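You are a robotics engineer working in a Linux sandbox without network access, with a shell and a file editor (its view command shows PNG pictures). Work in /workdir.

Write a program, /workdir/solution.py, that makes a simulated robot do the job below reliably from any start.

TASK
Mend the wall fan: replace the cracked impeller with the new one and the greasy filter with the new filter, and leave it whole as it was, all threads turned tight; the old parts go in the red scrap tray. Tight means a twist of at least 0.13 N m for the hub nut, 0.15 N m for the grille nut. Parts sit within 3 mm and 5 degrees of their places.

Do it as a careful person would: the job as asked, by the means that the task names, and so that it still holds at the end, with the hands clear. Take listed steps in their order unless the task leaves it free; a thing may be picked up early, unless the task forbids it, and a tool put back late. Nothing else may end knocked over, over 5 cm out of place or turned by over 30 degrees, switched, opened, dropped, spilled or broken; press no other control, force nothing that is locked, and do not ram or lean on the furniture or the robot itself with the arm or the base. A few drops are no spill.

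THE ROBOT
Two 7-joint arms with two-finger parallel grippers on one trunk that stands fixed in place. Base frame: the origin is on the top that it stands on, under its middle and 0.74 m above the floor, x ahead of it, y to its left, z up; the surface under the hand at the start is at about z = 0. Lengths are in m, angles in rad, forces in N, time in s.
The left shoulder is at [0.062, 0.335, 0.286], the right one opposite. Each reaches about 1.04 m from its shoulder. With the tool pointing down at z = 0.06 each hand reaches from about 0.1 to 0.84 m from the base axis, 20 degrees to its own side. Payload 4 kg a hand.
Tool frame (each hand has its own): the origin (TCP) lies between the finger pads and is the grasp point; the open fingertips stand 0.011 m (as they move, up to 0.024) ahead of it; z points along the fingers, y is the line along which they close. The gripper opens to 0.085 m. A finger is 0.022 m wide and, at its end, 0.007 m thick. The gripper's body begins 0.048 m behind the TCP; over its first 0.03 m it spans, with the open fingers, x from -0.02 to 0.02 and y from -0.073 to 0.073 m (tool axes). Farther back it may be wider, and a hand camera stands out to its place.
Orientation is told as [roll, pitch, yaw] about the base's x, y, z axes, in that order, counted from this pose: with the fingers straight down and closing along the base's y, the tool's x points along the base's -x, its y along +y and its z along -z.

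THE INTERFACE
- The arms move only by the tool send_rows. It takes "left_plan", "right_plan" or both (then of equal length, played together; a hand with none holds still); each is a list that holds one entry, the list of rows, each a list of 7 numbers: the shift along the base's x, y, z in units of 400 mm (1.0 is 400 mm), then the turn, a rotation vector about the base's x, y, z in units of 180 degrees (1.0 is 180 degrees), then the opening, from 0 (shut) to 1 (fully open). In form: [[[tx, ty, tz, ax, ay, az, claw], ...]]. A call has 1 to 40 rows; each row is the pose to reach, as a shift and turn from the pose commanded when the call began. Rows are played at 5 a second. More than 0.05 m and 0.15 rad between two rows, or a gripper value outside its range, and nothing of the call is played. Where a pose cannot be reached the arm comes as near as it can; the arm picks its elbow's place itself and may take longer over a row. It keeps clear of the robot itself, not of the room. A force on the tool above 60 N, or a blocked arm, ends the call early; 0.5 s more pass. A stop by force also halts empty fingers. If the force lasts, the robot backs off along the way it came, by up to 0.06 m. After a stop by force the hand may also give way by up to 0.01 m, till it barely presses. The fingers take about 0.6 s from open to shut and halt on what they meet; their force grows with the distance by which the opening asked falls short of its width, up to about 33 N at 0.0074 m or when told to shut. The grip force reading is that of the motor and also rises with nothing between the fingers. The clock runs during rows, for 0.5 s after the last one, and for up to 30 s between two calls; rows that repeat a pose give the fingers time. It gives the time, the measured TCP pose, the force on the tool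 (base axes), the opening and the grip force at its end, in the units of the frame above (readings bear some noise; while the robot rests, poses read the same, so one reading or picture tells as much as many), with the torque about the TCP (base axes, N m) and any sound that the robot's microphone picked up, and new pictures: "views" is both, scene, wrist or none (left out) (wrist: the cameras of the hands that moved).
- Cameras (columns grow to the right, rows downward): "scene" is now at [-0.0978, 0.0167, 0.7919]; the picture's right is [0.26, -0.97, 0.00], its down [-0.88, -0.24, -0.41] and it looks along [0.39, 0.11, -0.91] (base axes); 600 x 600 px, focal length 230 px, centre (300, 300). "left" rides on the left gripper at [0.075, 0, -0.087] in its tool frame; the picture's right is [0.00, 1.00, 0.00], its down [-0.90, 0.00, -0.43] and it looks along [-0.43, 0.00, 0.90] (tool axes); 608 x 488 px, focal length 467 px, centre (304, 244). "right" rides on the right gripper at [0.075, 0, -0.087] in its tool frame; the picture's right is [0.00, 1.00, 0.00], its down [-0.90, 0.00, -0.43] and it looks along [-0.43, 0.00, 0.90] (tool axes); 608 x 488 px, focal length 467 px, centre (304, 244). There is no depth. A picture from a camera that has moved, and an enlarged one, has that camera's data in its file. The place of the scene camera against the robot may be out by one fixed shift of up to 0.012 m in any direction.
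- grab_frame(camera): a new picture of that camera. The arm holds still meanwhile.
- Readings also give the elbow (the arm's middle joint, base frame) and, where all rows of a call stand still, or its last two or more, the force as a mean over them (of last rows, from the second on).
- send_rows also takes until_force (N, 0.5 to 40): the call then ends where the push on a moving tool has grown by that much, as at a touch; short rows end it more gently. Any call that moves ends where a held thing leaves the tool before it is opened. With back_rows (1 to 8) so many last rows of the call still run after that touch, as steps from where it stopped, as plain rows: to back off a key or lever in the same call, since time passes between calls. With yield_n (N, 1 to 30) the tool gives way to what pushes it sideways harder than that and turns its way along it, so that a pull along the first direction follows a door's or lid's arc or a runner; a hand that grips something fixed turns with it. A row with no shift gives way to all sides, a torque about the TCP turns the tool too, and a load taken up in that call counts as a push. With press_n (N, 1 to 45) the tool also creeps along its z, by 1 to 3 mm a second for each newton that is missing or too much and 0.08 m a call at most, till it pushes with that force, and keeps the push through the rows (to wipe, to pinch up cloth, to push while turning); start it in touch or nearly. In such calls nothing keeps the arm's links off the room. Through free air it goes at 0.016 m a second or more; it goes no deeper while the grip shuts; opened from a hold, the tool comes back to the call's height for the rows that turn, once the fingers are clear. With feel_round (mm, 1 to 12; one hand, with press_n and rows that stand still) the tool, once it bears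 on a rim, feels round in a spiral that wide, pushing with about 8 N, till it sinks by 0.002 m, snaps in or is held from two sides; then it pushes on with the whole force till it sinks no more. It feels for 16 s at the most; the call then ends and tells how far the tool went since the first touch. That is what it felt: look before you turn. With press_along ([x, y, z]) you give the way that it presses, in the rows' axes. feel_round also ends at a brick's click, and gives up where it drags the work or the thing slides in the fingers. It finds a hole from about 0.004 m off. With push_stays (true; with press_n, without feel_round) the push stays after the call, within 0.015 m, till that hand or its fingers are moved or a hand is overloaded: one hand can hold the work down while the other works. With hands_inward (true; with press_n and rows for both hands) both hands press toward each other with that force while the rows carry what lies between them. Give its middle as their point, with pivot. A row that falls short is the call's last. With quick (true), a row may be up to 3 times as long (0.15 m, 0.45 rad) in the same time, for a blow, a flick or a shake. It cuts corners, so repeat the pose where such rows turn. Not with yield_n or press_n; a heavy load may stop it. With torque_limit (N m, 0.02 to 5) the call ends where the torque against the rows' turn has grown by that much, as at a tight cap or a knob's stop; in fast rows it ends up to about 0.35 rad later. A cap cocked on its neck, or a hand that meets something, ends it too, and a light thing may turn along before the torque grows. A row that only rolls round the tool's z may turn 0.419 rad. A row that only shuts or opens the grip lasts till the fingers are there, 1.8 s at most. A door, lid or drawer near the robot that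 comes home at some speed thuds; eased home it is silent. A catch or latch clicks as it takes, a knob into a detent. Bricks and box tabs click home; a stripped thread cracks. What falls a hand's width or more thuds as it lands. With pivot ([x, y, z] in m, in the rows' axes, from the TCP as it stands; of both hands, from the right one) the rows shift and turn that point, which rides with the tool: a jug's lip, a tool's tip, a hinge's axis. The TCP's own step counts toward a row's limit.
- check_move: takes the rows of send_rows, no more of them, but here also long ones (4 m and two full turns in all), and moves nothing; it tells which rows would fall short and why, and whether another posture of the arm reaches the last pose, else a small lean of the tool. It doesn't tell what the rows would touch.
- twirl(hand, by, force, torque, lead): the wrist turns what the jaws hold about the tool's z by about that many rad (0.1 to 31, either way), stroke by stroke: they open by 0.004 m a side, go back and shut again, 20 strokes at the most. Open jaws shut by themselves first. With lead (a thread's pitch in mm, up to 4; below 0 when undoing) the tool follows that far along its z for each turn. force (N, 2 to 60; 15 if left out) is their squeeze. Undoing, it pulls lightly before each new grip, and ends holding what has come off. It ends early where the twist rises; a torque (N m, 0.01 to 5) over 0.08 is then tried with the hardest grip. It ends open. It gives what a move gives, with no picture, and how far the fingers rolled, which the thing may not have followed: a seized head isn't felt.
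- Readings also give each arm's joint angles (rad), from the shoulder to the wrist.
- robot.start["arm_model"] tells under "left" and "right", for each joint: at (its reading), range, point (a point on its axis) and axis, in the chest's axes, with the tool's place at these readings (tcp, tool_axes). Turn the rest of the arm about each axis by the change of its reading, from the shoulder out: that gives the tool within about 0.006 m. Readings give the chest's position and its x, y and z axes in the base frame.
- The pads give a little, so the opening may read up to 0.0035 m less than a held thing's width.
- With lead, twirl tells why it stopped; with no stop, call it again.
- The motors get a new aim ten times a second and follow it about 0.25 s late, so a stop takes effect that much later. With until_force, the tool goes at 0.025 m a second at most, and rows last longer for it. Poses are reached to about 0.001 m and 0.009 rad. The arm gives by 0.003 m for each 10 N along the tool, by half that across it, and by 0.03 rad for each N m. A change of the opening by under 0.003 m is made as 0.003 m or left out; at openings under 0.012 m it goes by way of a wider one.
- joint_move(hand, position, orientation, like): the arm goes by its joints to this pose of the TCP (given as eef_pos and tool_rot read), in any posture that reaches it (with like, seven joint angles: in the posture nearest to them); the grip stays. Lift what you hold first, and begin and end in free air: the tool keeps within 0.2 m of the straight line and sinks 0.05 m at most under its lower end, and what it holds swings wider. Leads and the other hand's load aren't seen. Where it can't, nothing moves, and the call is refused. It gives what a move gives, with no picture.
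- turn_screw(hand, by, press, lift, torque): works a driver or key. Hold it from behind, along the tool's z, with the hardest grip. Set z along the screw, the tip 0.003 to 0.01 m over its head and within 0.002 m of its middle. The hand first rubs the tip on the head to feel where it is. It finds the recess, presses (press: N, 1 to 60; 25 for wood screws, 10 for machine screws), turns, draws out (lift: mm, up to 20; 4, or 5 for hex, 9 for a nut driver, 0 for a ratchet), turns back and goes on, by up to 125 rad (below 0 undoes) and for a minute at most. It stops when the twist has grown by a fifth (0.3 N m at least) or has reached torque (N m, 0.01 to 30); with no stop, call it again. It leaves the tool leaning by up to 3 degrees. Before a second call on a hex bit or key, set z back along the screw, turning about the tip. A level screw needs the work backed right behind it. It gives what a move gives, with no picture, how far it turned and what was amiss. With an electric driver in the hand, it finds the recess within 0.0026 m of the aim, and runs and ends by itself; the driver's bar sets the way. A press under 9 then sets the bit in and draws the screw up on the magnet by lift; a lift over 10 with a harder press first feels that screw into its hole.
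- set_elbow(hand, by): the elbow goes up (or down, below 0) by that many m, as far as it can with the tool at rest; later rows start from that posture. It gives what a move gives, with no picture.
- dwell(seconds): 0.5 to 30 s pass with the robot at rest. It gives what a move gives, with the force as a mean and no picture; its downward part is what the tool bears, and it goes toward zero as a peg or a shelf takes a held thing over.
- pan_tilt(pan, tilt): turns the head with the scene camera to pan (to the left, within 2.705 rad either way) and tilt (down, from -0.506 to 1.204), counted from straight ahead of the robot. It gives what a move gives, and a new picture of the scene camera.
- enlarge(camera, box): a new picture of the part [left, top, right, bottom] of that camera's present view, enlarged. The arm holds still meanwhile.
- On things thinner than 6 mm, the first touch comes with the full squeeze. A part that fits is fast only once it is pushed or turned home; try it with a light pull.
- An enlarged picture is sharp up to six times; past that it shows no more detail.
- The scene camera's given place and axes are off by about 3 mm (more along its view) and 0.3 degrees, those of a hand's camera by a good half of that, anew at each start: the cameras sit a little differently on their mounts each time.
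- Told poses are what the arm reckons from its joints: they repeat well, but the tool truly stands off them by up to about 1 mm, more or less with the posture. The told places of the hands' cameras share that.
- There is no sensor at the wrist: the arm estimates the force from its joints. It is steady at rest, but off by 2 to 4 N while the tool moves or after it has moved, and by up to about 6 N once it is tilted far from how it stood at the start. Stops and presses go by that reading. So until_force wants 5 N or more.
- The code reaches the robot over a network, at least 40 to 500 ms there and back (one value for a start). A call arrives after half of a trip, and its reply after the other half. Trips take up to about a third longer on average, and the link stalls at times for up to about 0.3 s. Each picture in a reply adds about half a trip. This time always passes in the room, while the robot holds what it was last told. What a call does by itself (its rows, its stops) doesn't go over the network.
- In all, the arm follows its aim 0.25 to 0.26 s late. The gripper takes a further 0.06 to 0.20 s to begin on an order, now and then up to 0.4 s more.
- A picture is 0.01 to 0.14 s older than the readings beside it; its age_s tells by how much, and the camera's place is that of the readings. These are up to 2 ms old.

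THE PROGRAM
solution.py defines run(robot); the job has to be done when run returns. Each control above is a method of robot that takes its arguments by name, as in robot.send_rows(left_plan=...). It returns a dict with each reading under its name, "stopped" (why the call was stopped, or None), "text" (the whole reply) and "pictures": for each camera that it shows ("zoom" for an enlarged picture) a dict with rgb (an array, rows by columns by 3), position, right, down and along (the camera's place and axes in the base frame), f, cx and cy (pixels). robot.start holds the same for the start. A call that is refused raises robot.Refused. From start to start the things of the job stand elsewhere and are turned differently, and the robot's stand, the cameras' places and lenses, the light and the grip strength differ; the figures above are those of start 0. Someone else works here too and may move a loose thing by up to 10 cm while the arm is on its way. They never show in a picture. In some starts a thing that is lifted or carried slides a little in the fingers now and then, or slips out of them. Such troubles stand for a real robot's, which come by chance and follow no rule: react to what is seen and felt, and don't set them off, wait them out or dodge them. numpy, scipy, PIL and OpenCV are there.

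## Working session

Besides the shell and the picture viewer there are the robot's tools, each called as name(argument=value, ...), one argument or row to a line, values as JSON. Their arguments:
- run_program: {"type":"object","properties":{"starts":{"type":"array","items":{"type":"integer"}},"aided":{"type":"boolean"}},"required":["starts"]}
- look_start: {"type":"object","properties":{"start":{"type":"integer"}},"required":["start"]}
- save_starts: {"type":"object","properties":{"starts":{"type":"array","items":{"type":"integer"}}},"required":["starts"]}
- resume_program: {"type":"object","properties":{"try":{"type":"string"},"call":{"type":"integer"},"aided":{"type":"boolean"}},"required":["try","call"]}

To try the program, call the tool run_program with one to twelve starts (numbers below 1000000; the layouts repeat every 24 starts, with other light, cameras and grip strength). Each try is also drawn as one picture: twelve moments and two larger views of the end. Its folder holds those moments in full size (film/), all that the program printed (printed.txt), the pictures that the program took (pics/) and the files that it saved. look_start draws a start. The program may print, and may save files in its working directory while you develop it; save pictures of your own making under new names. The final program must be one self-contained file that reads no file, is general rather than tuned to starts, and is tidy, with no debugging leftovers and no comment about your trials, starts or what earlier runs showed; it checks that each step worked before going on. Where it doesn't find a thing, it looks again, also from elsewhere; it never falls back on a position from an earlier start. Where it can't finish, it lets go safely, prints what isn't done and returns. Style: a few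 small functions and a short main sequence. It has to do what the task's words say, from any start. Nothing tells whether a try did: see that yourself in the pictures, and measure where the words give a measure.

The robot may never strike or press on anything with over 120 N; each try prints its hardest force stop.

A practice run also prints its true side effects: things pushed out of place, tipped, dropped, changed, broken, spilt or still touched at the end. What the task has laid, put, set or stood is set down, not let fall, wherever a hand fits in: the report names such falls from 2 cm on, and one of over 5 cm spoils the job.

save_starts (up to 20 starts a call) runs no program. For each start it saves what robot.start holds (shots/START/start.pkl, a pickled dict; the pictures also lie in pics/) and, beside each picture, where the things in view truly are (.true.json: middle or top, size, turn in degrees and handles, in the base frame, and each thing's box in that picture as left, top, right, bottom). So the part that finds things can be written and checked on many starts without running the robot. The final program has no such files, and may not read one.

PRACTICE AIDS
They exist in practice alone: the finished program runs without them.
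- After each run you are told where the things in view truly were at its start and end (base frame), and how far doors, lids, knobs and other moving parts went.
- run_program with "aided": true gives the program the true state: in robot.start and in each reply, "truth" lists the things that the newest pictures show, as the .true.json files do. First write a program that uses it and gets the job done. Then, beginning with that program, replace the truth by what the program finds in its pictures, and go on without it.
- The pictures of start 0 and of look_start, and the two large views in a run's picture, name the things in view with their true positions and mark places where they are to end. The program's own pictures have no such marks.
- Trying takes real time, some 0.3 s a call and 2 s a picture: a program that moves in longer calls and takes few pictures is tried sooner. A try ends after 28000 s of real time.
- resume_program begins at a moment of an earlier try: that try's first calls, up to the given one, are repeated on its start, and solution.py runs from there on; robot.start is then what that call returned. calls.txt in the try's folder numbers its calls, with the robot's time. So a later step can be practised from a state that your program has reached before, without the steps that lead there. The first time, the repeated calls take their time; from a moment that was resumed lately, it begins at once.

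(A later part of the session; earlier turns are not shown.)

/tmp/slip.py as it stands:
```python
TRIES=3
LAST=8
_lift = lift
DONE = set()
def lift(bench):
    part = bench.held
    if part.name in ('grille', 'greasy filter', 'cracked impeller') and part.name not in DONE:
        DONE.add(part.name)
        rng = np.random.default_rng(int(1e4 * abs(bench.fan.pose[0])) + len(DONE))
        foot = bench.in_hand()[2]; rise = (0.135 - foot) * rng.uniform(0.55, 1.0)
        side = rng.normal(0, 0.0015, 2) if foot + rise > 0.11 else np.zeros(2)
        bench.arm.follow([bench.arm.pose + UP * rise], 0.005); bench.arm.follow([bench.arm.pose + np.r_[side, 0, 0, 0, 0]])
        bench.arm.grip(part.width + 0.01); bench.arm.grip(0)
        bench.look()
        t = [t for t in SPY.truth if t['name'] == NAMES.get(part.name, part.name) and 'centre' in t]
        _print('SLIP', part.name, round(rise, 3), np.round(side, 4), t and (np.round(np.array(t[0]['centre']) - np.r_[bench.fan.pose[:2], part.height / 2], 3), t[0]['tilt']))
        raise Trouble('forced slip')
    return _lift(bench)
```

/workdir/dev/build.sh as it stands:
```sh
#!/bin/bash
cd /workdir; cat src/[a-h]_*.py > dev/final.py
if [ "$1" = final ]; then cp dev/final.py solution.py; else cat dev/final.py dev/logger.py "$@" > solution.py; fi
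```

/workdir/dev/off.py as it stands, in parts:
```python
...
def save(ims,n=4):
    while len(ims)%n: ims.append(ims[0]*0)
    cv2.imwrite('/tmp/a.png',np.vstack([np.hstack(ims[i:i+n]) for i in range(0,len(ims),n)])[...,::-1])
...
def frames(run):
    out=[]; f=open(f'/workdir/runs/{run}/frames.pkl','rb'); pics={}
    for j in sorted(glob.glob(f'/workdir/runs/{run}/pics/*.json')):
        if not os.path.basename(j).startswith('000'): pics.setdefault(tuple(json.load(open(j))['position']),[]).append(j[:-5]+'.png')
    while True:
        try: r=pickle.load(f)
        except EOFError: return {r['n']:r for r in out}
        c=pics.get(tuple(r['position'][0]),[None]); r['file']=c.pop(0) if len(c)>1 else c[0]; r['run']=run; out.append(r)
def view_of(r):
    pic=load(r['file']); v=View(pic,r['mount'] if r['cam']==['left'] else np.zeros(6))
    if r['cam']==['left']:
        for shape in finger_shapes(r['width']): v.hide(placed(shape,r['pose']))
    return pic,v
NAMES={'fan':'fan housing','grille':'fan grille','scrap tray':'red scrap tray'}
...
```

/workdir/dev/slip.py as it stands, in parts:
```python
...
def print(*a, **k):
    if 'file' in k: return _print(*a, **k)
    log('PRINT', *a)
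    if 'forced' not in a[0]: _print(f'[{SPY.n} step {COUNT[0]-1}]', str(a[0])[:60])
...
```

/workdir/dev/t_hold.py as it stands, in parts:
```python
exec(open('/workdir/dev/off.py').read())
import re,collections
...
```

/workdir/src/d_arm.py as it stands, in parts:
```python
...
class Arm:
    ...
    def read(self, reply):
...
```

```bash
cd /workdir && cat src/g_handle* src/h_steps*
```

```text
# ---------------------------------------------------------------- moving, looking and handling

def travel(bench, goal, opening=None):
    """Take the hand, and what it holds, to the goal or as low over it as is clear."""
    arm = bench.arm
    points = hand_shape(max(arm.width, opening or 0))
    if bench.held:
        load = placed(bench.held.footprint(), bench.in_hand())
        points = np.vstack([points, attitude(arm.pose).inv().apply(load - arm.pose[:3])])
    way = route(bench, goal, points)
    if way[0, 2] > arm.pose[2] + 0.004:
        arm.follow([arm.pose + UP * (way[0, 2] - arm.pose[2])], 0.03)
    swing, turn = np.ptp(arm.heading(way)), np.ptp(way[:, 3] - arm.heading(way))
    for leg in np.array_split(way[1:], 1 + int(max(swing / 1.1, turn / 2.2))):
        arm.follow(leg, 0.03 if bench.held else 0.04, opening)
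        arm.straighten()


def hover(bench, place, z, turn=-PI):
    """Bring the empty hand to where its camera looks down on a place."""
    arm = bench.arm
    polar = np.r_[np.clip(apart(place, arm.shoulder), 0.22, 0.6), arm.heading(place), z, turn, 0, 0]
    for _ in range(8):
        goal = arm.cartesian(polar)
        goal[:2] -= turned([0.02, 0], goal[3])
        if bench.rise_needed(goal, hand_shape(0.07), 0.025) < 0.33 - z:
            break
        polar[0] += 0.04 * np.sign(0.3 - polar[0])
    travel(bench, goal, 0.07)


def stand_aside(bench):
    """Swing the working arm out of the head's view."""
    goal = bench.arm.cartesian([0.33, 2.1, 0.33, -PI, 0, 0])
    if bench.table is None:
        bench.arm.follow([bench.arm.pose + UP * max(0.33 - bench.arm.pose[2], 0)])
    travel(bench, goal)


def lookouts(bench, near):
    """Ever wider views, each with the place and the radius to search: from here, from higher up, then from all over."""
    yield bench.look(), near, 0.12
    ring_round = [bench.arm.cartesian([radius, heading, 0, 0, 0, 0]) for radius in (0.3, 0.55) for heading in np.arange(-2.4, 1.7, 0.5)]
    places = [place for place in sorted(ring_round, key=lambda place: apart(place, near)) if bench.table.holds(place)]
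    for place, turn in [(near, -2.0), (near, -4.6)] + [(place, -PI) for place in places]:
        try:
            hover(bench, place, 0.26, turn)
        except Trouble:
            continue
        yield bench.look(), level(place, 0, near[3]), 0.25


def find(bench, thing):
    for view, near, radius in lookouts(bench, thing.pose):
        if bench.see(view, thing, near, radius):
            return
    raise Trouble(f'the {thing.name} is nowhere to be seen')


def approach(bench, part, plan):
    """Bring the open fingers round a part, following it if it is moved. `plan` gives the hand's pose on it."""
    arm, opening = bench.arm, part.width + (0.013 if part.radius else 0.024)
    for _ in range(6):
        above = plan() + UP * HOVER
        travel(bench, above, opening + 0.02)
        find(bench, part)
        hand = plan()
        if apart(hand, arm.pose) > 0.04 or abs(hand - arm.pose)[3:].max() > 0.35 or arm.pose[2] > above[2] + 0.1:
            continue
        arm.follow([hand + UP * (arm.pose[2] - hand[2])], opening=opening)
        if arm.lower(hand) < 0.003:
            pose = bench.spot(bench.look(), part, part.pose, 0.005)
            if pose is not None and apart(pose, hand) < (0.0035 if bench.mount.any() else 0.006):
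                bench.set_pose(part, pose)
                return
        arm.follow([arm.pose + UP * (above[2] - arm.pose[2])])
    raise Trouble(f'the fingers did not get round the {part.name}')


def take_hold(bench, part):
    """Shut the fingers on the part between them and note how it lies in them."""
    arm = bench.arm
    arm.grip(0)
    if abs(arm.width - part.width + 0.001) > 0.004:
        raise Trouble(f'the fingers did not shut on the {part.name}')
    yaw = part.pose[3] + (0 if part.radius else wrap(arm.pose[3] - part.pose[3], PI))
    pose = level(arm.pose, arm.pose[2] - part.pinch - 0.01 * abs(arm.pose[4]), yaw)
    bench.held, bench.hold = part, (pose, arm.pose)
    if part.seat:
        bench.set_fitted(part, False)
    measure_hold(bench, bench.look())


def measure_hold(bench, view):
    """See how the held part lies in the fingers."""
    part, guess = bench.held, bench.in_hand()
    play = LOOSE * (1, 1, 1, *[part.period > 0] * 3)
    starts = [guess] + search(view, part.outline, guess, 0.012, part.period if part.radius else 0)[:1]
    pose, share = max((fit(view, part.outline, start, play) for start in starts), key=lambda one: one[1])
    if part.pitch and abs(pose[2] - guess[2]) < 0.0017:
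        pose, share = fit(view, part.outline, pose + UP * (guess - pose), play * (1 - 0.9 * UP))
    if share > FAIR:
        bench.hold = pose, bench.arm.pose


def pick(bench, part, targets, leans=LEANS):
    """Take a part in such a way that it can go to one of the poses that `targets` gives."""
    def plan():
        hand = plan_grip(bench, part, targets(), leans)
        if hand is None:
            raise Trouble(f'there is no way to grip the {part.name}')
        return hand
    if plan_grip(bench, part, targets(), leans) is None:
        find(bench, part)
    approach(bench, part, plan)
    take_hold(bench, part)
    lift(bench)


def lift(bench):
    """Draw the held part straight up, clear of what it stood on or in."""
    foot = bench.in_hand()[2]
    clear = 0.135 if bench.held.seat and bench.fan.holds(bench.arm.pose) else foot + 0.012
    if bench.arm.follow([bench.arm.pose + UP * max(clear - foot, 0.012)], 0.005, until_force=20 if bench.held is bench.fan else 10):
        raise Trouble(f'the {bench.held.name} is stuck')


def hand_at(bench, target, yaw=None):
    """The hand's pose when the held part stands at the target; with a round part the hand takes the yaw given."""
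    now = bench.in_hand()
    target = level(target, target[2], target[3] if yaw is None else now[3] + yaw - bench.arm.pose[3])
    hand = carried(bench.arm.pose, now, target)
    hand[3] = bench.arm.heading(hand) + (hand[3] - bench.arm.heading(hand)) % (2 * PI) - 2 * PI
    return hand


def plan_place(bench, targets):
    """The target to which the held part can go as it is held, and the hand's yaw there if that is free."""
    part, lean = bench.held, hand_at(bench, bench.in_hand())[4]
    _, target, hand = best_target(bench, part, targets, lean, bench.arm.pose[3] - bench.in_hand()[3])
    if target is None:
        raise Trouble(f'there is no place for the {part.name}')
    return target, hand[3] if part.radius else None


def release(bench):
    """Let go of the held part where it stands, and draw the hand up."""
    arm, part = bench.arm, bench.held
    bench.set_pose(part, bench.in_hand() * (1, 1, 1, 1, 0, 0))
    bench.held = None
    arm.grip(part.width + 0.013)
    arm.follow([arm.pose + UP * HOVER], 0.02)


def set_down(bench, targets):
    """Stand the held part at one of these poses, and see where it has come to rest."""
    arm, part = bench.arm, bench.held
    target, yaw = plan_place(bench, targets)
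    travel(bench, hand_at(bench, target, yaw) + UP * 0.015)
    measure_hold(bench, bench.look())
    if arm.lower(hand_at(bench, target, yaw), 0.008) > 0.007:
        arm.follow([arm.pose + UP * 0.015])
        raise Trouble(f'something is in the way of the {part.name}')
    release(bench)
    find(bench, part)


def let_go(bench):
    """After a trouble: set down what the hand still holds, and bring the hand up."""
    arm, part = bench.arm, bench.held
    if part and arm.width > part.width - 0.006:
        try:
            lift(bench)
            return set_down(bench, free_spots(bench, part, arm.pose))
        except Trouble:
            if bench.held and arm.width > part.width - 0.006:
                arm.lower(arm.pose - UP * bench.in_hand()[2], 0.008)
                return release(bench)
    lost = bench.held
    if lost:
        bench.set_pose(lost, level(bench.in_hand(), 0, bench.in_hand()[3]))
        bench.held = None
    arm.grip(max(arm.opening, arm.width + 0.012))
    arm.follow([arm.pose + UP * max(0.17 - arm.pose[2], 0.02)])
    arm.straighten()
    if lost:
        hover(bench, lost.pose, 0.2, arm.polar(arm.pose)[3])
        find(bench, lost)


# ---------------------------------------------------------------- threads and seats

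STROKE = 3.6    # a turn of the hand that leaves the elbow near its place
TIGHT = 0.22    # N m, with a margin over what either nut needs


def on_axis(bench, nut, height, turn):
    """The hand's pose on a nut that stands so far up its thread."""
    return level(nut.pose, nut.seat[1] + np.clip(height, 0, nut.travel) + nut.pinch, bench.arm.heading(nut.pose) + turn)


def stroke(bench, nut, height, by, **how):
    """Wind the open hand back and turn the nut, below 0 to undo it; give why that ended and the nut's new height."""
    arm = bench.arm
    start = on_axis(bench, nut, height, np.sign(by) * STROKE / 2 - PI)
    arm.play([*np.linspace(arm.pose, arm.pose + YAW * (start - arm.pose), 16), start], nut.width + 0.012)
    stopped, rolled = arm.twirl(by=by, lead=np.sign(by) * 1000 * nut.pitch, **how)
    return stopped, height - np.sign(by) * max(rolled, 1) * nut.pitch / (2 * PI)


def unscrew(bench, nut):
    """Undo a nut and lift it off."""
    approach(bench, nut, lambda: on_axis(bench, nut, nut.pose[2] - nut.seat[1], -PI))
    stopped, height = '', nut.pose[2] - nut.seat[1]
    while 'still held' not in stopped:
        if height > nut.travel + 3 * nut.pitch:
            raise Trouble(f'the {nut.name} has not come off')
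        stopped, height = stroke(bench, nut, height, -STROKE, force=20)
    take_hold(bench, nut)
    lift(bench)
    bench.arm.straighten()


def start_thread(bench, nut):
    """Turn the held nut, which stands on the tip of its thread, as far as the wrist goes; give its height."""
    arm, start = bench.arm, bench.in_hand()
    turn = (TURN_LOW - TURN_HIGH) * (YAW + UP * nut.pitch / (2 * PI))
    arm.follow([carried(arm.pose, start, start + share * turn) for share in np.linspace(0, 1, 20)])
    nut.pose, bench.held = bench.seat_of(nut), None
    bench.set_fitted(nut, True)
    arm.grip(nut.width + 0.012)
    return nut.travel + turn[2]


def tighten(bench, nut, height):
    """Turn the nut down until it takes the torque, and takes it again at a new grip."""
    was_tight = False
    while height > -3 * nut.pitch:
        stopped, height = stroke(bench, nut, height, 2 if was_tight else STROKE, force=15, torque=TIGHT)
        if was_tight and 'torque' in stopped:
            return
        was_tight = 'torque' in stopped
    raise Trouble(f'the {nut.name} has not come tight')


def seats(bench, part):
    seat = bench.seat_of(part) + UP * part.travel
    return [seat, seat + YAW * PI] if part is bench.new_filter else [seat]


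def lower_into_seat(bench, part):
    """Line the held part up over its place in the fan and lower it until it sits there."""
    arm = bench.arm
    target, yaw = plan_place(bench, seats(bench, part))
    yaw, flip = arm.heading(target) + TURN_HIGH if part.pitch else yaw, target[3] - bench.fan.pose[3]
    for nudge in [(0, 0), (0, 0), *turned([0.0013, 0], np.arange(4) * PI / 2)]:
        for _ in range(3):
            above = hand_at(bench, seats(bench, part)[0] + YAW * flip, yaw)
            travel(bench, above + UP * (0.14 - target[2]))
            view = bench.look()
            measure_hold(bench, view)
            view.hide(part.hull(bench.in_hand(), 0.002))
            if part.radius and not bench.see(view, bench.fan, bench.fan.pose, 0.11):
                raise Trouble('the fan is not where it was')
            goal = hand_at(bench, seats(bench, part)[0] + YAW * flip + np.r_[nudge, 0, 0, 0, 0], yaw)
            if apart(goal, arm.pose) < 0.01:
                break
        height = arm.lower(goal, 0.006)
        if -0.004 < height < (0.001 if part in bench.nuts else 0.002):
            return
        arm.follow([arm.pose + UP * (0.125 - bench.in_hand()[2])], 0.01)
    raise Trouble(f'the {part.name} does not go into its place')


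def sits_right(bench, part):
    """Look whether a part lies in its place in the fan."""
    view = bench.look()
    bench.see(view, bench.fan, bench.fan.pose, 0.02)
    seat = bench.seat_of(part)
    pose = bench.spot(view, part, seat, 0.008, LOOSE * (0.05, 0.05, 1, 1, 1, 1) if part.pitch else LOOSE)
    within = 0.0018 if part.pitch else 0.0028
    return pose is not None and np.linalg.norm(pose[:3] - seat[:3]) < within and abs(pose[4:]).max() < 0.05


# ---------------------------------------------------------------- the steps

TRIES = 6


def survey(bench):
    """Get both arms out of the head's view and find everything on the table."""
    if bench.other_arm.pose[2] < 0.7:
        bench.other_arm.raise_high()
    stand_aside(bench)
    things, middle = [bench.fan, bench.leaflet, bench.tray, bench.new_filter, bench.new_impeller], level((0.25, 0.15))
    views = [bench.overview(bench.robot.grab_frame(camera='scene')['pictures']['scene'])]
    for pan in (None, 0.8, -0.2):
        if pan and any(thing.pose is None for thing in things):
            views.append(bench.overview(bench.robot.pan_tilt(pan=pan, tilt=1.2)['pictures']['scene']))
        for thing in things:
            if thing.pose is not None or bench.see(views[-1], thing, middle, 0.65):
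                views[-1].hide(thing.hull(thing.pose, 0.002))
    if bench.leaflet.pose is None or bench.fan.pose is None:
        raise Trouble('the fan or the leaflet is not to be seen')
    if bench.table is None:
        bench.note_table(views[0])
    sighted = bench.fan.pose
    find(bench, bench.fan)
    if apart(bench.fan.pose, sighted) < 0.025:
        bench.shift_overview(level(bench.fan.pose - sighted))
    for thing in things:
        if thing.pose is None and not any(bench.see(view, thing, *where) for view, *where in lookouts(bench, middle)):
            raise Trouble(f'the {thing.name} is nowhere to be seen')


def make_room(bench):
    """If the fan stands too close to the arm to be worked on, move it a little."""
    fan = bench.fan
    for place in work_places(bench):
        if apart(place, fan.pose) == 0 and place[3] == fan.pose[3]:
            return
        if plan_grip(bench, fan, [place]) is not None:
            pick(bench, fan, lambda: [place])
            bench.home = fan.pose * (1, 1, 0, 1, 0, 0) if bench.home is None else bench.home
            return set_down(bench, [place])
    raise Trouble('there is no room to work on the fan')


def calibrate(bench):
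    """Look at the fan from all sides to learn how the hand's camera sits on its mount."""
    views, poses = [], []
    for turn, z in ((-1.1, 0.21), (-2.5, 0.16), (-3.9, 0.21), (-5.3, 0.17)):
        hover(bench, bench.fan.pose, z, turn)
        views.append(bench.look())
        poses.append(bench.spot(views[-1], bench.fan, bench.fan.pose, 0.03, LOOSE))
        if poses[-1] is None or apart(poses[-1], poses[0]) > 0.012:
            find(bench, bench.fan)
            raise Trouble('the fan is not where it was')
    bench.mount, pose = find_mount(views, bench.fan.outline, poses)
    bench.set_pose(bench.fan, pose)


def take_off(bench, part):
    """Take a part off the fan and stand it on the table."""
    def spots():
        return free_spots(bench, part, bench.fan.pose)
    if part.fitted and part.pitch:
        unscrew(bench, part)
    else:
        pick(bench, part, spots)
    set_down(bench, spots())


def scrap(bench, part):
    """Take an old part out of the fan and lay it in the tray."""
    tray = bench.tray

    def spots():
        ends = [tray.pose[:2] + turned([x, y], tray.pose[3]) for y in (0, -0.01, 0.01)[:3 if part.radius else 1] for x in (-0.064, 0.064)]
        return [level(end, 0.004, tray.pose[3] + k * PI / 2) for end in ends for k in range(1 if part.radius else 4)
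                if all(other.distance(end) > 0.055 for other in bench.obstacles(part, tray))]
    hover(bench, tray.pose, 0.24)
    find(bench, tray)
    pick(bench, part, spots)
    set_down(bench, spots())
    hover(bench, tray.pose, 0.24)
    find(bench, tray)
    if not tray.holds(placed(part.footprint(), part.pose), 0.002).all():
        raise Trouble(f'the {part.name} is not in the tray')


def fetch(bench, part):
    """Take up a part with the hand upright; if it lies badly for that, first move it to a better place."""
    for _ in range(3):
        if plan_grip(bench, part, seats(bench, part), [0]) is not None:
            return pick(bench, part, lambda: seats(bench, part), [0])
        pick(bench, part, lambda: free_spots(bench, part, bench.fan.pose))
        set_down(bench, [spot for spot in free_spots(bench, part, bench.fan.pose)])
    raise Trouble(f'there is no way to grip the {part.name}')


def put_on(bench, part):
    """Put a part in its place in the fan; a nut is turned tight."""
    if part.fitted:
        take_off(bench, part)
    if not part.radius:
        hover(bench, bench.fan.pose, 0.2)
        find(bench, bench.fan)
    fetch(bench, part)
    lower_into_seat(bench, part)
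    if part.pitch:
        tighten(bench, part, start_thread(bench, part))
        bench.arm.follow([bench.arm.pose + UP * 0.05], 0.02)
        bench.arm.straighten()
    else:
        release(bench)
        bench.set_fitted(part, True)
    if not sits_right(bench, part):
        raise Trouble(f'the {part.name} does not sit right')


def put_back(bench):
    """Stand the fan where it stood."""
    def at_home():
        return apart(fan.pose, home) < 0.02 and abs(fan.pose[3] - home[3]) < 0.2
    fan, home = bench.fan, bench.home
    if home is not None:
        hover(bench, fan.pose, 0.2)
        find(bench, fan)
        if not at_home():
            pick(bench, fan, lambda: [home])
            set_down(bench, [home])
        if not at_home():
            raise Trouble('the fan is not back in its place')


def persist(bench, step, *parts):
    """Do a step, if need be several times, each time with the hand free; tell whether it worked."""
    for _ in range(TRIES):
        try:
            if bench.troubled:
                let_go(bench)
            bench.troubled = False
            step(bench, *parts)
            return True
        except (Trouble, bench.robot.Refused) as trouble:
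            print(f'Trouble: {trouble}')
            bench.troubled = True
    return False


def run(robot):
    bench = Bench(robot)
    steps = [('find the things', survey),
             ('make room to work', make_room),
             ('set up the camera', calibrate),
             ('take off the first grille nut', take_off, bench.nuts[0]),
             ('take off the second grille nut', take_off, bench.nuts[1]),
             ('take off the grille', take_off, bench.grille),
             ('scrap the greasy filter', scrap, bench.old_filter),
             ('take off the hub nut', take_off, bench.hub_nut),
             ('scrap the cracked impeller', scrap, bench.old_impeller),
             ('fit the new impeller', put_on, bench.new_impeller),
             ('tighten the hub nut', put_on, bench.hub_nut),
             ('fit the new filter', put_on, bench.new_filter),
             ('fit the grille', put_on, bench.grille),
             ('tighten the first grille nut', put_on, bench.nuts[0]),
             ('tighten the second grille nut', put_on, bench.nuts[1]),
             ('put the fan back', put_back)]
    while steps and persist(bench, *steps[0][1:]):
        steps.pop(0)
    persist(bench, stand_aside)
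    print('Not done: ' + '; '.join(step[0] for step in steps) if steps else 'The fan is mended.')
```

```bash
cd /workdir && ls runs | tail -14 && ls runs/037_start0 && cat dev/slip.py dev/logger.py && cat dev/off.py && grep SLIP runs/037_*/log.txt | cut -c1-200
```

```text
035_start3
036_start31
037_start0
037_start1
037_start10
037_start12
037_start14
037_start16
037_start18
037_start2
037_start23
037_start3
037_start5
037_start8
calls.txt
film
film.png
frames.pkl
log.txt
pics
printed.txt
solution.py
state0.pkl
state1.pkl
state2.pkl
state3.pkl
state4.pkl
state5.pkl
state6.pkl
# forced slips: one per step from SLIP_FROM on, at a random distance from the lift-off
TRIES = 2
SLIP = dict(origin=None, dist=None, done=set(), rng=None)
_lift0, _play0 = lift, Arm.play
def lift(bench):
    s = SLIP
    if s['rng'] is None:
        s['rng'] = np.random.default_rng(); s['first'] = s['rng'].choice(SLIP_FROM)
    k = COUNT[0] - 1; s['origin'] = None
    if k >= s['first'] and k not in s['done'] and bench.held.name != 'fan' and (ONLY is None or bench.held.name in ONLY):
        s['done'].add(k); s['origin'] = bench.arm.pose[:3].copy(); s['part'] = bench.held
        s['dist'] = s['rng'].uniform(0.07, 0.14) if s['rng'].random() < 0.65 else s['rng'].uniform(0.14, 0.26)
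    return _lift0(bench)
def play(self, poses, openings=None, **stops):
    s, b = SLIP, BENCH
    if s['origin'] is not None and b.held is s['part']:
        far = np.linalg.norm(np.array(poses)[:, :3] - s['origin'], axis=1) > s['dist']
        if far.any():
            k = int(far.argmax()); s['origin'] = None; part = b.held
            poses = np.array(poses)[:k + 2]; op = np.zeros(len(poses)); op[max(k - 1, 0):] = part.width + 0.02
            _play0(self, poses, op, **stops); _play0(self, [self.pose], 0)
            s['at'] = b.in_hand(); s['report'] = part
            raise Trouble('forced slip')
    return _play0(self, poses, openings, **stops)
Arm.play = play
_let_go0 = let_go
def let_go(bench):
    part = SLIP.pop('report', None); res = 'NOT FOUND'
    try:
        r = _let_go0(bench); res = 'found'; return r
    finally:
        if part:
            t = [t for t in SPY.truth or [] if t['name'] == NAMES.get(part.name, part.name) and 'centre' in t]
            t = t and min(t, key=lambda t: apart(np.array(t['centre']), SLIP['at']))
            log('SLIP', part.name, 'from', fm(np.r_[bench.fan.own(SLIP['at']), SLIP['at'][2]]), 'to', t and (fm(np.r_[bench.fan.own(np.array(t['centre'])), t['centre'][2]]), t['tilt']), res, fm(part.pose))
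def print(*a, **k):
    if 'file' in k: return _print(*a, **k)
    log('PRINT', *a)
    if 'forced' not in a[0]: _print(f'[{SPY.n} step {COUNT[0]-1}]', str(a[0])[:60])
SLIP_FROM, ONLY = [3, 5, 7, 9, 11], None


# ================================================================ development logger
import pickle, time, traceback, copy, base64, zlib
LOG = open('log.txt', 'w')
STATE = None
FRAMES = open('frames.pkl', 'wb')
FIRST = 0
LAST = 99
CALL0 = 0
DEPTH = [0]
def log(*a):
    print(f'[{SPY.n:4d} {SPY.clock:6.1f}]', '  ' * DEPTH[0] + ' '.join(str(x) for x in a), file=LOG, flush=True)
def fm(p, k=1000):
    p = np.asarray(p, float)
    return '(' + ' '.join(f'{v*1000:.1f}' for v in p[:3]) + (' | ' + ' '.join(f'{v:.3f}' for v in p[3:]) if len(p) > 3 else '') + ')'
class Spy:
    def __init__(s, robot):
        s.robot, s.start, s.Refused, s.n, s.clock, s.truth, s.rep = robot, robot.start, robot.Refused, CALL0, robot.start.get('clock', 0), robot.start.get('truth'), robot.start
    def __getattr__(s, name):
        def call(**kw):
            t0 = time.time()
            try: rep = getattr(s.robot, name)(**kw)
            except s.Refused as e:
                log('REFUSED', name, e); raise
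            s.n += 1; s.clock = rep.get('clock', s.clock)
            if rep.get('pictures'):
                s.truth = rep.get('truth'); b = BENCH
                pickle.dump(dict(n=s.n, k=s.n - CALL0, cam=list(rep['pictures']), position=[p['position'] for p in rep['pictures'].values()], truth=s.truth, pose=b.arm.pose, width=b.arm.width, mount=b.mount, held=b.held and (b.held.name, b.in_hand()), things=[(t.name, t.pose, t.fitted) for t in b.things]), FRAMES); FRAMES.flush()
            side = 'right' if 'right_plan' in kw or kw.get('hand') == 'right' else 'left'
            if side + '_eef_pos' in rep and name not in ('grab_frame', 'enlarge'):
                s.rep = rep
                extra = ' | '.join(l[:260] for l in rep['text'].split('\n') if not l.startswith(('left_', 'right_', 'chest', 'head', 'clock', 'left joints', 'right joints', 'truth')))
                what = {k: (len(v[0]) if k.endswith('_plan') else v) for k, v in kw.items() if k not in ('position', 'orientation', 'like', 'hand')}
                log('.', name[:5], ' '.join(f'{k[:5]}={v}' for k, v in what.items()), fm(np.r_[rep[side + '_eef_pos'], rep[side + '_tool_rot'][::-1]]), 'f', rep[side + '_wrist_force'], 'tz', rep[side + '_torque'][2], 'w', rep[side + '_width'], 'el', np.round(rep[side + '_joint angles'], 2), extra)
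            return rep
        return call
NAMES = {'fan': 'fan housing', 'grille': 'fan grille', 'scrap tray': 'red scrap tray'}
def versus(thing, pose):
    if pose is None: return 'None'
    ts = [t for t in SPY.truth or [] if t['name'] == NAMES.get(thing.name, thing.name) and 'centre' in t]
    if not ts: return fm(pose)
    t = min(ts, key=lambda t: apart(np.array(t['centre']), pose))
    half = {'fan': 0.055, 'grille': 0.018, 'scrap tray': 0.0125, 'leaflet': 0.1325}.get(thing.name, thing.height / 2)
    c = placed([(0, 0, half)], pose)[0]
    return f"{fm(pose)} ERR {fm(c - t['centre'])} yaw {np.degrees(wrap(pose[3] - np.radians(t['yaw'] + 90 * (thing.name == 'leaflet')), thing.period or 1e-9)):.1f} tilt {t['tilt']}"
def brief(a):
    return a.name if isinstance(a, Thing) else fm(a) if isinstance(a, np.ndarray) and a.ndim == 1 else f'{a:.4g}' if isinstance(a, float) else str(a) if isinstance(a, (int, str, bool, np.bool_)) or a is None else ''
def traced(f, after=None, quiet=False):
    def g(*a, **k):
        if not quiet: log('>', f.__name__, *[brief(x) for x in a]); DEPTH[0] += 1
        t0 = time.process_time()
        try: r = f(*a, **k)
        except Exception as e:
            if not quiet: log('!', f.__name__, repr(e))
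            raise
        finally:
            if not quiet: DEPTH[0] -= 1
        if after: log('<', f.__name__, after(r, *a), f'{time.process_time() - t0:.1f}s')
        return r
    g.__name__ = f.__name__
    return g
SHARES = []
_fit = fit
def fit(*a, **k):
    r = _fit(*a, **k); SHARES.append(round(float(r[1]), 2)); return r
def shares():
    s = list(SHARES); SHARES.clear(); return s
Bench.spot = traced(Bench.spot, lambda r, b, v, th, near, rad, *a: f'{th.name} z{near[2]:.3f} r{rad:.3f} {shares()} {versus(th, r)}', True)
measure_hold = traced(measure_hold, lambda r, b, *a: f'{b.held.name} {shares()} {versus(b.held, b.in_hand())} off {fm(attitude(b.arm.pose).inv().apply(b.in_hand()[:3] - b.arm.pose[:3]))}', True)
find_mount = traced(find_mount, lambda r, *a: f'{fm(r[0])} {versus(BENCH.fan, r[1])}', True)
Arm.lower = traced(Arm.lower, lambda r, a, goal, *x: f'goal {fm(goal)} height {r*1000:.1f}', True)
for _n in TRACE if 'TRACE' in globals() else 'travel hover stand_aside find approach take_hold pick lift release set_down let_go unscrew start_thread tighten lower_into_seat fetch'.split():
    if _n in globals(): globals()[_n] = traced(globals()[_n])
sits_right = traced(sits_right, lambda r, *a: r, True)
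_persist = persist
COUNT = [0]
def persist(bench, step, *parts):
    global BENCH
    BENCH = bench; k = COUNT[0]; COUNT[0] += 1
    if k == 0 and STATE: thaw(bench, pickle.loads(zlib.decompress(base64.b64decode(STATE))))
    if k < FIRST or k > LAST: return True
    log('=====', k, step.__name__, *[p.name for p in parts])
    pickle.dump((SPY.n, freeze(bench)), open(f'state{k}.pkl', 'wb'))
    return _persist(bench, step, *parts)
def freeze(b):
    d = {'things': [(t.pose, t.fitted) for t in b.things], 'fixtures': [dict(vars(t)) for t in b.fixtures], 'table': b.table and dict(vars(b.table)),
         'arms': [(a.pose, a.width, a.opening, a.elbow) for a in (b.arm, b.other_arm)],
         'bare': b.bare and {k: v for k, v in vars(b.bare).items() if k != 'image'}}
    d['rest'] = {k: v for k, v in vars(b).items() if v is None and k not in ('table', 'bare') or isinstance(v, (np.ndarray, float, int, bool))}
    return d
def thaw(b, d):
    for t, (pose, fitted) in zip(b.things, d['things']): t.pose, t.fitted = pose, fitted
    b.set_fitted(b.grille, b.grille.fitted)
    b.fixtures = [Thing(**t) for t in d['fixtures']]; b.table = d['table'] and Thing(**d['table'])
    for a, s in zip((b.arm, b.other_arm), d['arms']): a.pose, a.width, a.opening, a.elbow = s[:4]
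    if d['bare']:
        b.bare = View.__new__(View); vars(b.bare).update(d['bare']); b.bare.image = np.zeros(b.bare.clear.shape + (3,), np.float32)
    vars(b).update(d['rest'])
_print = print
def print(*a, **k):
    if 'file' in k: return _print(*a, **k)
    log('PRINT', *a); _print(f'[{SPY.n} {SPY.clock:.0f}s step {COUNT[0]-1}]', *[str(x)[:110] for x in a])
_run = run
def run(robot):
    global SPY
    SPY = Spy(robot)
    if STATE: SPY.start = {**START, **{k: v for k, v in robot.start.items() if k != 'arm_model'}}
    try: _run(SPY)
    except Exception:
        log(traceback.format_exc()); _print(traceback.format_exc()[-600:])
import sys,pickle,json,time,glob,os
exec(open('/workdir/dev/final.py').read())
np.set_printoptions(precision=4,suppress=True,linewidth=200)
def load(f):
    j=json.load(open(f[:-4]+'.json')); j=j.get('camera',j) if isinstance(j.get('camera'),dict) else j
    return {**j,'rgb':cv2.imread(f)[...,::-1].copy()}
def draw(im,view,outline,pose,k=1,col=(0,255,0),off=(0,0)):
    for p in view.project(placed(seen_points(outline,pose,view),pose)): cv2.circle(im,tuple(np.round(((p+0.5-off)*k-0.5)*16).astype(int)),16,col,-1,cv2.LINE_AA,4)
def crop(view,pic,c,half,k):
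    x,y=np.round(view.project(np.array(c))).astype(int); im=cv2.copyMakeBorder(pic['rgb'],600,600,600,600,0)[y+600-half:y+600+half,x+600-half:x+600+half]
    return cv2.resize(np.uint8(255*(im/255.)**0.6),None,fx=k,fy=k,interpolation=cv2.INTER_CUBIC),np.array([x-half,y-half])
def save(ims,n=4):
    while len(ims)%n: ims.append(ims[0]*0)
    cv2.imwrite('/tmp/a.png',np.vstack([np.hstack(ims[i:i+n]) for i in range(0,len(ims),n)])[...,::-1])
class Fake: pass
def bench(s=0):
    r=Fake(); r.start=pickle.load(open(f'/workdir/shots/{s%24}/start.pkl','rb')); return Bench(r)
def frames(run):
    out=[]; f=open(f'/workdir/runs/{run}/frames.pkl','rb'); pics={}
    for j in sorted(glob.glob(f'/workdir/runs/{run}/pics/*.json')):
        if not os.path.basename(j).startswith('000'): pics.setdefault(tuple(json.load(open(j))['position']),[]).append(j[:-5]+'.png')
    while True:
        try: r=pickle.load(f)
        except EOFError: return {r['n']:r for r in out}
        c=pics.get(tuple(r['position'][0]),[None]); r['file']=c.pop(0) if len(c)>1 else c[0]; r['run']=run; out.append(r)
def view_of(r):
    pic=load(r['file']); v=View(pic,r['mount'] if r['cam']==['left'] else np.zeros(6))
    if r['cam']==['left']:
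        for shape in finger_shapes(r['width']): v.hide(placed(shape,r['pose']))
    return pic,v
NAMES={'fan':'fan housing','grille':'fan grille','scrap tray':'red scrap tray'}
def true_poses(r,th):
    half={'fan':0.055,'grille':0.018,'scrap tray':0.0125,'leaflet':0.1325}.get(th.name,th.height/2)
    return [level(t['centre'],t['centre'][2]-half,np.radians(t['yaw']+90*(th.name=='leaflet'))) for t in r['truth'] or [] if t['name']==NAMES.get(th.name,th.name) and 'centre' in t]
def overlay(r,th,pose,outline=None):
    pic,v=view_of(r); im=np.uint8(255*(pic['rgb']/255.)**0.7); im[v.clear==0]//=2; o=th.outline if outline is None else outline
    m=match(v,o,pose,3); px=v.project(placed(m[0],pose)); d=abs(((px-m[1])*m[2]).sum(1))
    for p,s,dd,c in zip(px,m[3],d,m[4]):
        cv2.circle(im,tuple(np.round(p*16).astype(int)),24,(90,90,255) if not c else (255,0,0) if s==0 else (255,0,255) if dd>max(1.2,0.0006/v.pixel_size(pose[:3])) else (0,255,0) if s>0.7 else (255,255,0),-1,cv2.LINE_AA,4)
    return im
def thawed(run,k):
    src=open('/workdir/dev/logger.py').read(); exec(src[src.index('def thaw'):src.index('_print = print')],globals())
    b=bench(int(run.split('start')[1])); thaw(b,pickle.load(open(f'/workdir/runs/{run}/state{k}.pkl','rb'))[1]); return b
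runs/037_start0/log.txt:[ 187  654.8] SLIP grille from (125.6 -42.3 139.8) to ('(70.8 -11.8 110.0)', 10) NOT FOUND (300.2 235.9 0.0 | 2.036 0.000 0.000)
runs/037_start1/log.txt:[ 219  792.0] SLIP hub nut from (-124.8 11.2 139.4) to ('(-73.0 -0.3 108.0)', 15) found (274.0 90.1 84.1 | 0.762 0.000 0.000)
runs/037_start10/log.txt:[ 171  585.1] SLIP grille from (220.3 47.6 139.8) to ('(212.4 55.7 31.0)', 7) NOT FOUND (369.6 527.0 0.0 | 0.741 0.000 0.000)
runs/037_start12/log.txt:[ 281  899.4] SLIP new impeller from (25.8 72.8 140.3) to ('(-40.9 180.8 12.0)', 180) NOT FOUND (281.8 378.1 0.0 | 1.817 0.000 0.000)
runs/037_start14/log.txt:[ 339 1116.3] SLIP new filter from (-249.4 67.8 50.2) to ('(-297.7 98.5 11.0)', 0) found (216.5 138.1 2.7 | -0.313 0.000 0.000)
runs/037_start14/log.txt:[ 386 1187.1] SLIP grille from (-548.3 -10.7 177.0) to ('(-556.8 -10.1 18.0)', 0) found (340.3 -113.8 0.2 | -0.710 0.000 0.000)
runs/037_start14/log.txt:[ 431 1257.1] SLIP grille nut from (-14.0 -81.6 139.9) to ('(36.1 -137.4 8.0)', 0) found (431.7 486.5 2.7 | 2.204 0.000 0.000)
runs/037_start14/log.txt:[ 534 1527.3] SLIP grille nut from (-162.5 -37.9 119.8) to ('(-174.8 -36.4 8.0)', 0) found (336.0 267.8 0.6 | -0.408 0.000 0.000)
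runs/037_start16/log.txt:[ 156  565.4] SLIP grille nut from (-84.8 -26.3 140.1) to ('(-28.7 -49.2 107.0)', 180) NOT FOUND (206.1 39.8 0.0 | 0.447 0.000 0.000)
runs/037_start18/log.txt:[ 231  892.9] SLIP hub nut from (94.1 -66.7 139.3) to [] NOT FOUND (416.0 392.6 0.0 | 1.054 0.000 0.000)
runs/037_start2/log.txt:[ 257  876.5] SLIP new impeller from (-145.5 -6.3 139.9) to ('(-155.5 -41.6 12.0)', 0) found (347.6 339.4 -0.0 | 0.325 0.000 0.000)
runs/037_start2/log.txt:[ 321  987.9] SLIP hub nut from (-386.7 58.0 64.2) to [] NOT FOUND (286.1 94.9 0.0 | -0.554 0.000 0.000)
runs/037_start23/log.txt:[ 134  420.5] SLIP grille nut from (52.6 -28.5 140.3) to ('(73.5 -0.6 107.0)', 0) NOT FOUND (325.7 243.7 0.0 | 1.226 0.000 0.000)
runs/037_start3/log.txt:[  83  289.7] SLIP grille nut from (-166.7 98.1 65.5) to ('(-198.3 115.9 8.0)', 180) found (114.4 -163.3 -0.6 | 0.645 0.000 0.000)
runs/037_start5/log.txt:[ 154  556.8] SLIP grille nut from (-44.4 -4.2 139.9) to ('(-11.4 37.6 107.0)', 180) NOT FOUND (312.2 279.1 0.0 | 0.090 0.000 0.000)
runs/037_start8/log.txt:[ 283  901.6] SLIP hub nut from (141.6 11.7 139.0) to [] NOT FOUND (298.2 88.7 0.0 | -2.811 0.000 0.000)
```

```bash
cd /workdir && cat dev/slips.py; python3 dev/slips.py 028 029 030 031 033 2>&1 | cut -c1-220 | tail -50; grep -h "left the tool" runs/03[0-3]_*/printed.txt | cut -c1-100 | wc -l
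```

```text
import re,glob,sys,numpy as np
for f in sorted(sum([glob.glob(f'/workdir/runs/{a}_*/log.txt') for a in sys.argv[1:]],[])):
    t0=None; path=[]
    for l in open(f):
        m=re.match(r'\[\s*(\d+)\s+([\d.]+)\]\s+(.*)',l)
        if not m: continue
        t=float(m[2]); s=m[3]
        if s.startswith('> take_hold'): part=s[12:].strip()
        p=re.search(r'^\. \w+.*?\(([-\d.]+) ([-\d.]+) ([-\d.]+) \|',s)
        if p: pos=np.array([float(x) for x in p.groups()]); path.append(pos)
        if s.startswith('> lift'): t0=t; path=path[-1:]
        if p and 'held thing left' in s and t0:
            P=np.array(path); print(f.split('/')[-2],part,f'dt {t-t0:.1f}s path {np.linalg.norm(np.diff(P,axis=0),axis=1).sum():.0f} rise {P[-1,2]-P[0,2]:.0f} side {np.linalg.norm((P[-1]-P[0])[:2]):.0f}')
028_start12 grille dt 3.3s path 116 rise 88 side 73
028_start6 greasy filter dt 3.4s path 54 rise 54 side 1
028_start6 fan dt 4.2s path 28 rise 13 side 13
028_start8 grille nut dt 12.4s path 693 rise 38 side 42
030_start17 hub nut dt 8.4s path 323 rise -46 side 219
030_start17 cracked impeller dt 33.8s path 1307 rise 70 side 170
030_start8 grille dt 1.5s path 22 rise 21 side 0
031_start13 grille nut dt 3.3s path 127 rise 102 side 71
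031_start13 grille nut dt 3.6s path 113 rise 84 side 71
031_start16 fan dt 3.2s path 73 rise 15 side 58
031_start17 grille dt 1.8s path 24 rise 24 side 0
031_start7 grille dt 2.7s path 49 rise 49 side 0
031_start9 grille nut dt 9.0s path 291 rise -49 side 246
033_start26 greasy filter dt 3.0s path 45 rise 45 side 0
033_start30 grille nut dt 6.8s path 260 rise 20 side 233
033_start30 hub nut dt 5.1s path 122 rise 115 side 28
033_start38 fan dt 4.3s path 71 rise 12 side 56
033_start38 new filter dt 3.3s path 135 rise 48 side 117
033_start40 grille dt 2.9s path 92 rise 92 side 1
033_start40 fan dt 3.0s path 78 rise 15 side 65
19
```

```bash
cd /workdir && for s in 0 1 23 10 12 18 3 5; do echo == $s; tail -4 runs/037_start$s/printed.txt | cut -c1-120; ls runs/037_start$s/film | tail -3 | tr '\n' ' '; done
```

```text
== 0
[187 step 5] Trouble: the grille is nowhere to be seen
[190 step 6] Not done: take off the grille; scrap the greasy filter; take
09_466s.png 10_555s.png 11_662s.png == 1
[249 step 7] Trouble: the fingers did not get round the hub nut
[259 step 8] Not done: take off the hub nut; scrap the cracked impeller; 
09_563s.png 10_716s.png 11_855s.png == 23
[134 step 3] Trouble: the grille nut is nowhere to be seen
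[138 step 4] Not done: take off the first grille nut; take off the second
09_319s.png 10_377s.png 11_430s.png == 10
[171 step 5] Trouble: the grille is nowhere to be seen
[173 step 6] Trouble: there is no clear way for the hand
[175 step 6] Trouble: there is no clear way for the hand
[175 step 6] Not done: take off the grille; scrap the greasy filter; take
09_382s.png 10_501s.png 11_591s.png == 12
[281 step 9] Trouble: the new impeller is nowhere to be seen
[283 step 10] Trouble: there is no clear way for the hand
[285 step 10] Trouble: there is no clear way for the hand
[285 step 10] Not done: fit the new impeller; tighten the hub nut; fit the
09_591s.png 10_748s.png 11_905s.png == 18
[231 step 7] Trouble: the hub nut is nowhere to be seen
[233 step 8] Trouble: there is no clear way for the hand
[235 step 8] Trouble: there is no clear way for the hand
[235 step 8] Not done: take off the hub nut; scrap the cracked impeller; 
09_568s.png 10_761s.png 11_900s.png == 3
[97 step 3] Trouble: something is in the way of the grille nut
[116 step 4] Not done: take off the first grille nut; take off the second
09_247s.png 10_293s.png 11_338s.png == 5
[154 step 4] Trouble: the grille nut is nowhere to be seen
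[165 step 5] Not done: take off the second grille nut; take off the grill
09_385s.png 10_507s.png 11_578s.png 
```

```bash
cd /workdir && for s in 10 12 18; do echo == $s; grep -n "^\[.*\. \(send_\|joint\)" runs/037_start$s/log.txt | tail -3 | cut -c1-230; done; tail -5 runs/030_start13/printed.txt | cut -c1-150
```

```text
== 10
320:[ 173  588.3]   . send_ left_=1 (-176.7 118.5 301.0 | 0.738 -0.002 -0.004) f [1.5, 1.7, 2.8] tz -0.14 w 0.0829 el [ 2.33  0.04 -0.09  1.83  0.01  1.26 -0.02] 
327:[ 174  590.0]   . send_ left_=1 (-176.6 118.6 300.5 | 0.738 -0.004 -0.004) f [1.7, 1.4, 3.0] tz -0.13 w 0.0853 el [ 2.33  0.05 -0.09  1.83  0.01  1.26 -0.02] 
328:[ 175  590.8]   . send_ left_=1 (-177.3 118.6 321.1 | 0.738 -0.002 -0.004) f [-0.8, 2.8, 1.0] tz -0.07 w 0.0853 el [ 2.33  0.04 -0.09  1.78  0.01  1.33 -0.02] 
== 12
502:[ 283  902.6]   . send_ left_=1 (-172.8 118.2 300.2 | 0.737 -0.005 -0.004) f [1.3, 0.3, -2.4] tz -0.02 w 0.083 el [ 2.33  0.04 -0.07  1.84  0.01  1.26 -0.  ] 
509:[ 284  904.2]   . send_ left_=1 (-172.8 118.1 299.8 | 0.737 -0.005 -0.004) f [1.2, 0.4, -2.7] tz -0.03 w 0.0853 el [ 2.33  0.04 -0.07  1.84  0.01  1.26 -0.  ] 
510:[ 285  905.0]   . send_ left_=1 (-172.9 118.5 320.2 | 0.737 -0.005 -0.004) f [0.0, -1.8, -3.2] tz -0.05 w 0.0853 el [ 2.33  0.03 -0.08  1.79  0.    1.33 -0.  ] 
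== 18
417:[ 233  897.0]   . send_ left_=1 (-178.7 117.8 300.4 | 0.744 0.002 0.005) f [-1.0, 0.3, -1.9] tz -0.18 w 0.0824 el [ 2.31  0.05 -0.1   1.83 -0.    1.26 -0.01] 
424:[ 234  899.1]   . send_ left_=1 (-178.7 117.9 300.0 | 0.744 0.000 0.005) f [-1.0, 0.3, -2.0] tz -0.18 w 0.0851 el [ 2.31  0.05 -0.1   1.83 -0.    1.26 -0.01] 
425:[ 235  900.2]   . send_ left_=1 (-178.6 118.2 320.6 | 0.744 0.002 0.005) f [-0.8, -0.7, -0.3] tz -0.08 w 0.0851 el [ 2.31  0.04 -0.1   1.78 -0.    1.32 -0.01] 
SLIP cracked impeller 0.098 [0.0006 0.0028] (array([0.011, 0.014, 0.05 ]), 43)
[255 864s step 8] Trouble: forced slip
[293 939s step 8] Trouble: the cracked impeller is nowhere to be seen
[295 942s step 8] Trouble: there is no clear way for the hand
[295 942s step 9] Not done: scrap the cracked impeller; fit the new impeller; tighten the hub nut; fit the new filter; fit the g
```

```bash
cd /workdir && cat dev/mont.py | head -20; cat dev/show.sh; cat dev/resume.py; for s in 0 1 23 10 12 18 3 5 16 2 8; do n=$(grep SLIP runs/037_start$s/log.txt | tail -1 | sed 's/^\[ *\([0-9]*\).*/\1/'); m=$(grep -n "forced slip" runs/037_start$s/log.txt | tail -1 | sed 's/^[0-9]*:\[ *\([0-9]*\).*/\1/'); echo $s slip at call $m report $n; done
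```

```text
import sys
from PIL import Image
def mont(files, out, cols=2, scale=1.0):
    ims=[Image.open(f).convert('RGB') for f in files]
    if scale!=1: ims=[i.resize((int(i.width*scale),int(i.height*scale)),Image.LANCZOS) for i in ims]
    w=max(i.width for i in ims); h=max(i.height for i in ims)
    rows=(len(ims)+cols-1)//cols
    W=Image.new('RGB',(w*cols,h*rows))
    for k,im in enumerate(ims): W.paste(im,((k%cols)*w,(k//cols)*h))
    W.save(out)
if __name__=='__main__':
    mont(sys.argv[4:], sys.argv[1], int(sys.argv[2]), float(sys.argv[3]))
#!/bin/bash
# show.sh RUN FROMSTEP [TOSTEP] : results and troubles only
f=/workdir/runs/$1/log.txt; to=$(( ${3:-98} + 1 ))
sed -n "/===== $2 /,/===== $to /p" $f | grep -E "${PAT:- < | ! |=====|PRINT|REFUSED|twirl|stopped|heard|reach|Error|File}" | sed 's/ el \[[^]]*\]//; s/  */ /g; s/stopped in row \([0-9]*\) (left hand): the force on the tool changed.*/touch \1/; s/ 0.000 0.000)/)/g; s/ [0-9.]*s$//' | cut -c1-${W:-170}
"""resume.py RUN STEP [LAST]: build solution.py that goes on from that step; prints the call number."""
import sys,pickle,base64,zlib,os,subprocess
run,step=sys.argv[1],int(sys.argv[2]); last=int(sys.argv[3]) if len(sys.argv)>3 else 99
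n,d=pickle.load(open(f'/workdir/runs/{run}/state{step}.pkl','rb'))
s=pickle.load(open(f"/workdir/shots/{int(run.split('start')[1])%24}/start.pkl",'rb')); s.pop('pictures'); s.pop('text')
open('/tmp/res.py','w').write(f"STATE={base64.b64encode(zlib.compress(pickle.dumps(d)))!r}\nFIRST={step}\nLAST={last}\nCALL0={n}\nSTART={s!r}\n")
subprocess.run(['/workdir/dev/build.sh','/tmp/res.py',*sys.argv[4:]]); print('call',n)
0 slip at call 137 report 187
1 slip at call 205 report 219
23 slip at call 80 report 134
10 slip at call 137 report 171
12 slip at call 245 report 281
18 slip at call 197 report 231
3 slip at call 79 report 83
5 slip at call 114 report 154
16 slip at call 119 report 156
2 slip at call 287 report 321
8 slip at call 243 report 283
```

```bash
cd /workdir && dev/build.sh final && cat > /tmp/v.py <<'E'
import sys; sys.path.insert(0,'/workdir/dev')
exec(open('/workdir/dev/off.py').read())
cases={0:(137,'grille'),1:(205,'hub nut'),23:(80,'grille nut'),10:(137,'grille'),12:(245,'new impeller'),18:(197,'hub nut'),3:(79,'grille nut'),5:(114,'grille nut'),16:(119,'grille nut'),2:(287,'hub nut'),8:(243,'hub nut')}
ims=[]
for s,(n,name) in cases.items():
    fr=frames(f'037_start{s}'); ks=[k for k in fr if k>n]
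    r=fr[ks[0]]; pic,v=view_of(r)
    im=np.uint8(255*(pic['rgb']/255.)**0.7); cv2.putText(im,f'{s} {name} {ks[0]}',(5,25),0,0.8,(255,255,0),2)
    ims.append(cv2.resize(im,None,fx=0.75,fy=0.75,interpolation=cv2.INTER_AREA))
    print(s,ks[:6],[ (t['centre'],t['tilt']) for t in r['truth'] if t['name']==NAMES.get(name,name) and 'centre' in t])
save(ims,4)
E
python3 /tmp/v.py
```

```text
0 [141, 143, 146, 148, 150, 152] [([0.27, 0.181, 0.11], 10)]
1 [209, 211, 215, 217, 219, 221] [([0.282, 0.095, 0.108], 15)]
23 [84, 86, 89, 91, 93, 95] [([0.304, 0.271, 0.107], 0), ([0.301, 0.185, 0.111], 68)]
10 [141, 145, 148, 150, 152, 154] [([0.359, 0.523, 0.031], 7)]
12 [249, 251, 255, 257, 259, 261] [([0.155, 0.372, 0.012], 180)]
18 [201, 203, 206, 208, 210, 212] [([0.366, 0.342, 0.041], 20)]
3 [83, 85, 89, 91, 94, 100] [([0.183, 0.124, 0.107], 0), ([0.113, -0.163, 0.008], 180)]
5 [118, 120, 123, 125, 127, 130] [([0.291, 0.328, 0.107], 180), ([0.238, 0.113, 0.008], 0)]
16 [123, 125, 129, 131, 133, 135] [([0.254, 0.077, 0.107], 180), ([0.16, -0.085, 0.008], 0)]
2 [291, 293, 297, 299, 301, 303] [([0.34, -0.015, 0.013], 90)]
8 [247, 249, 253, 255, 257, 259] [([0.333, 0.116, 0.013], 90)]
```

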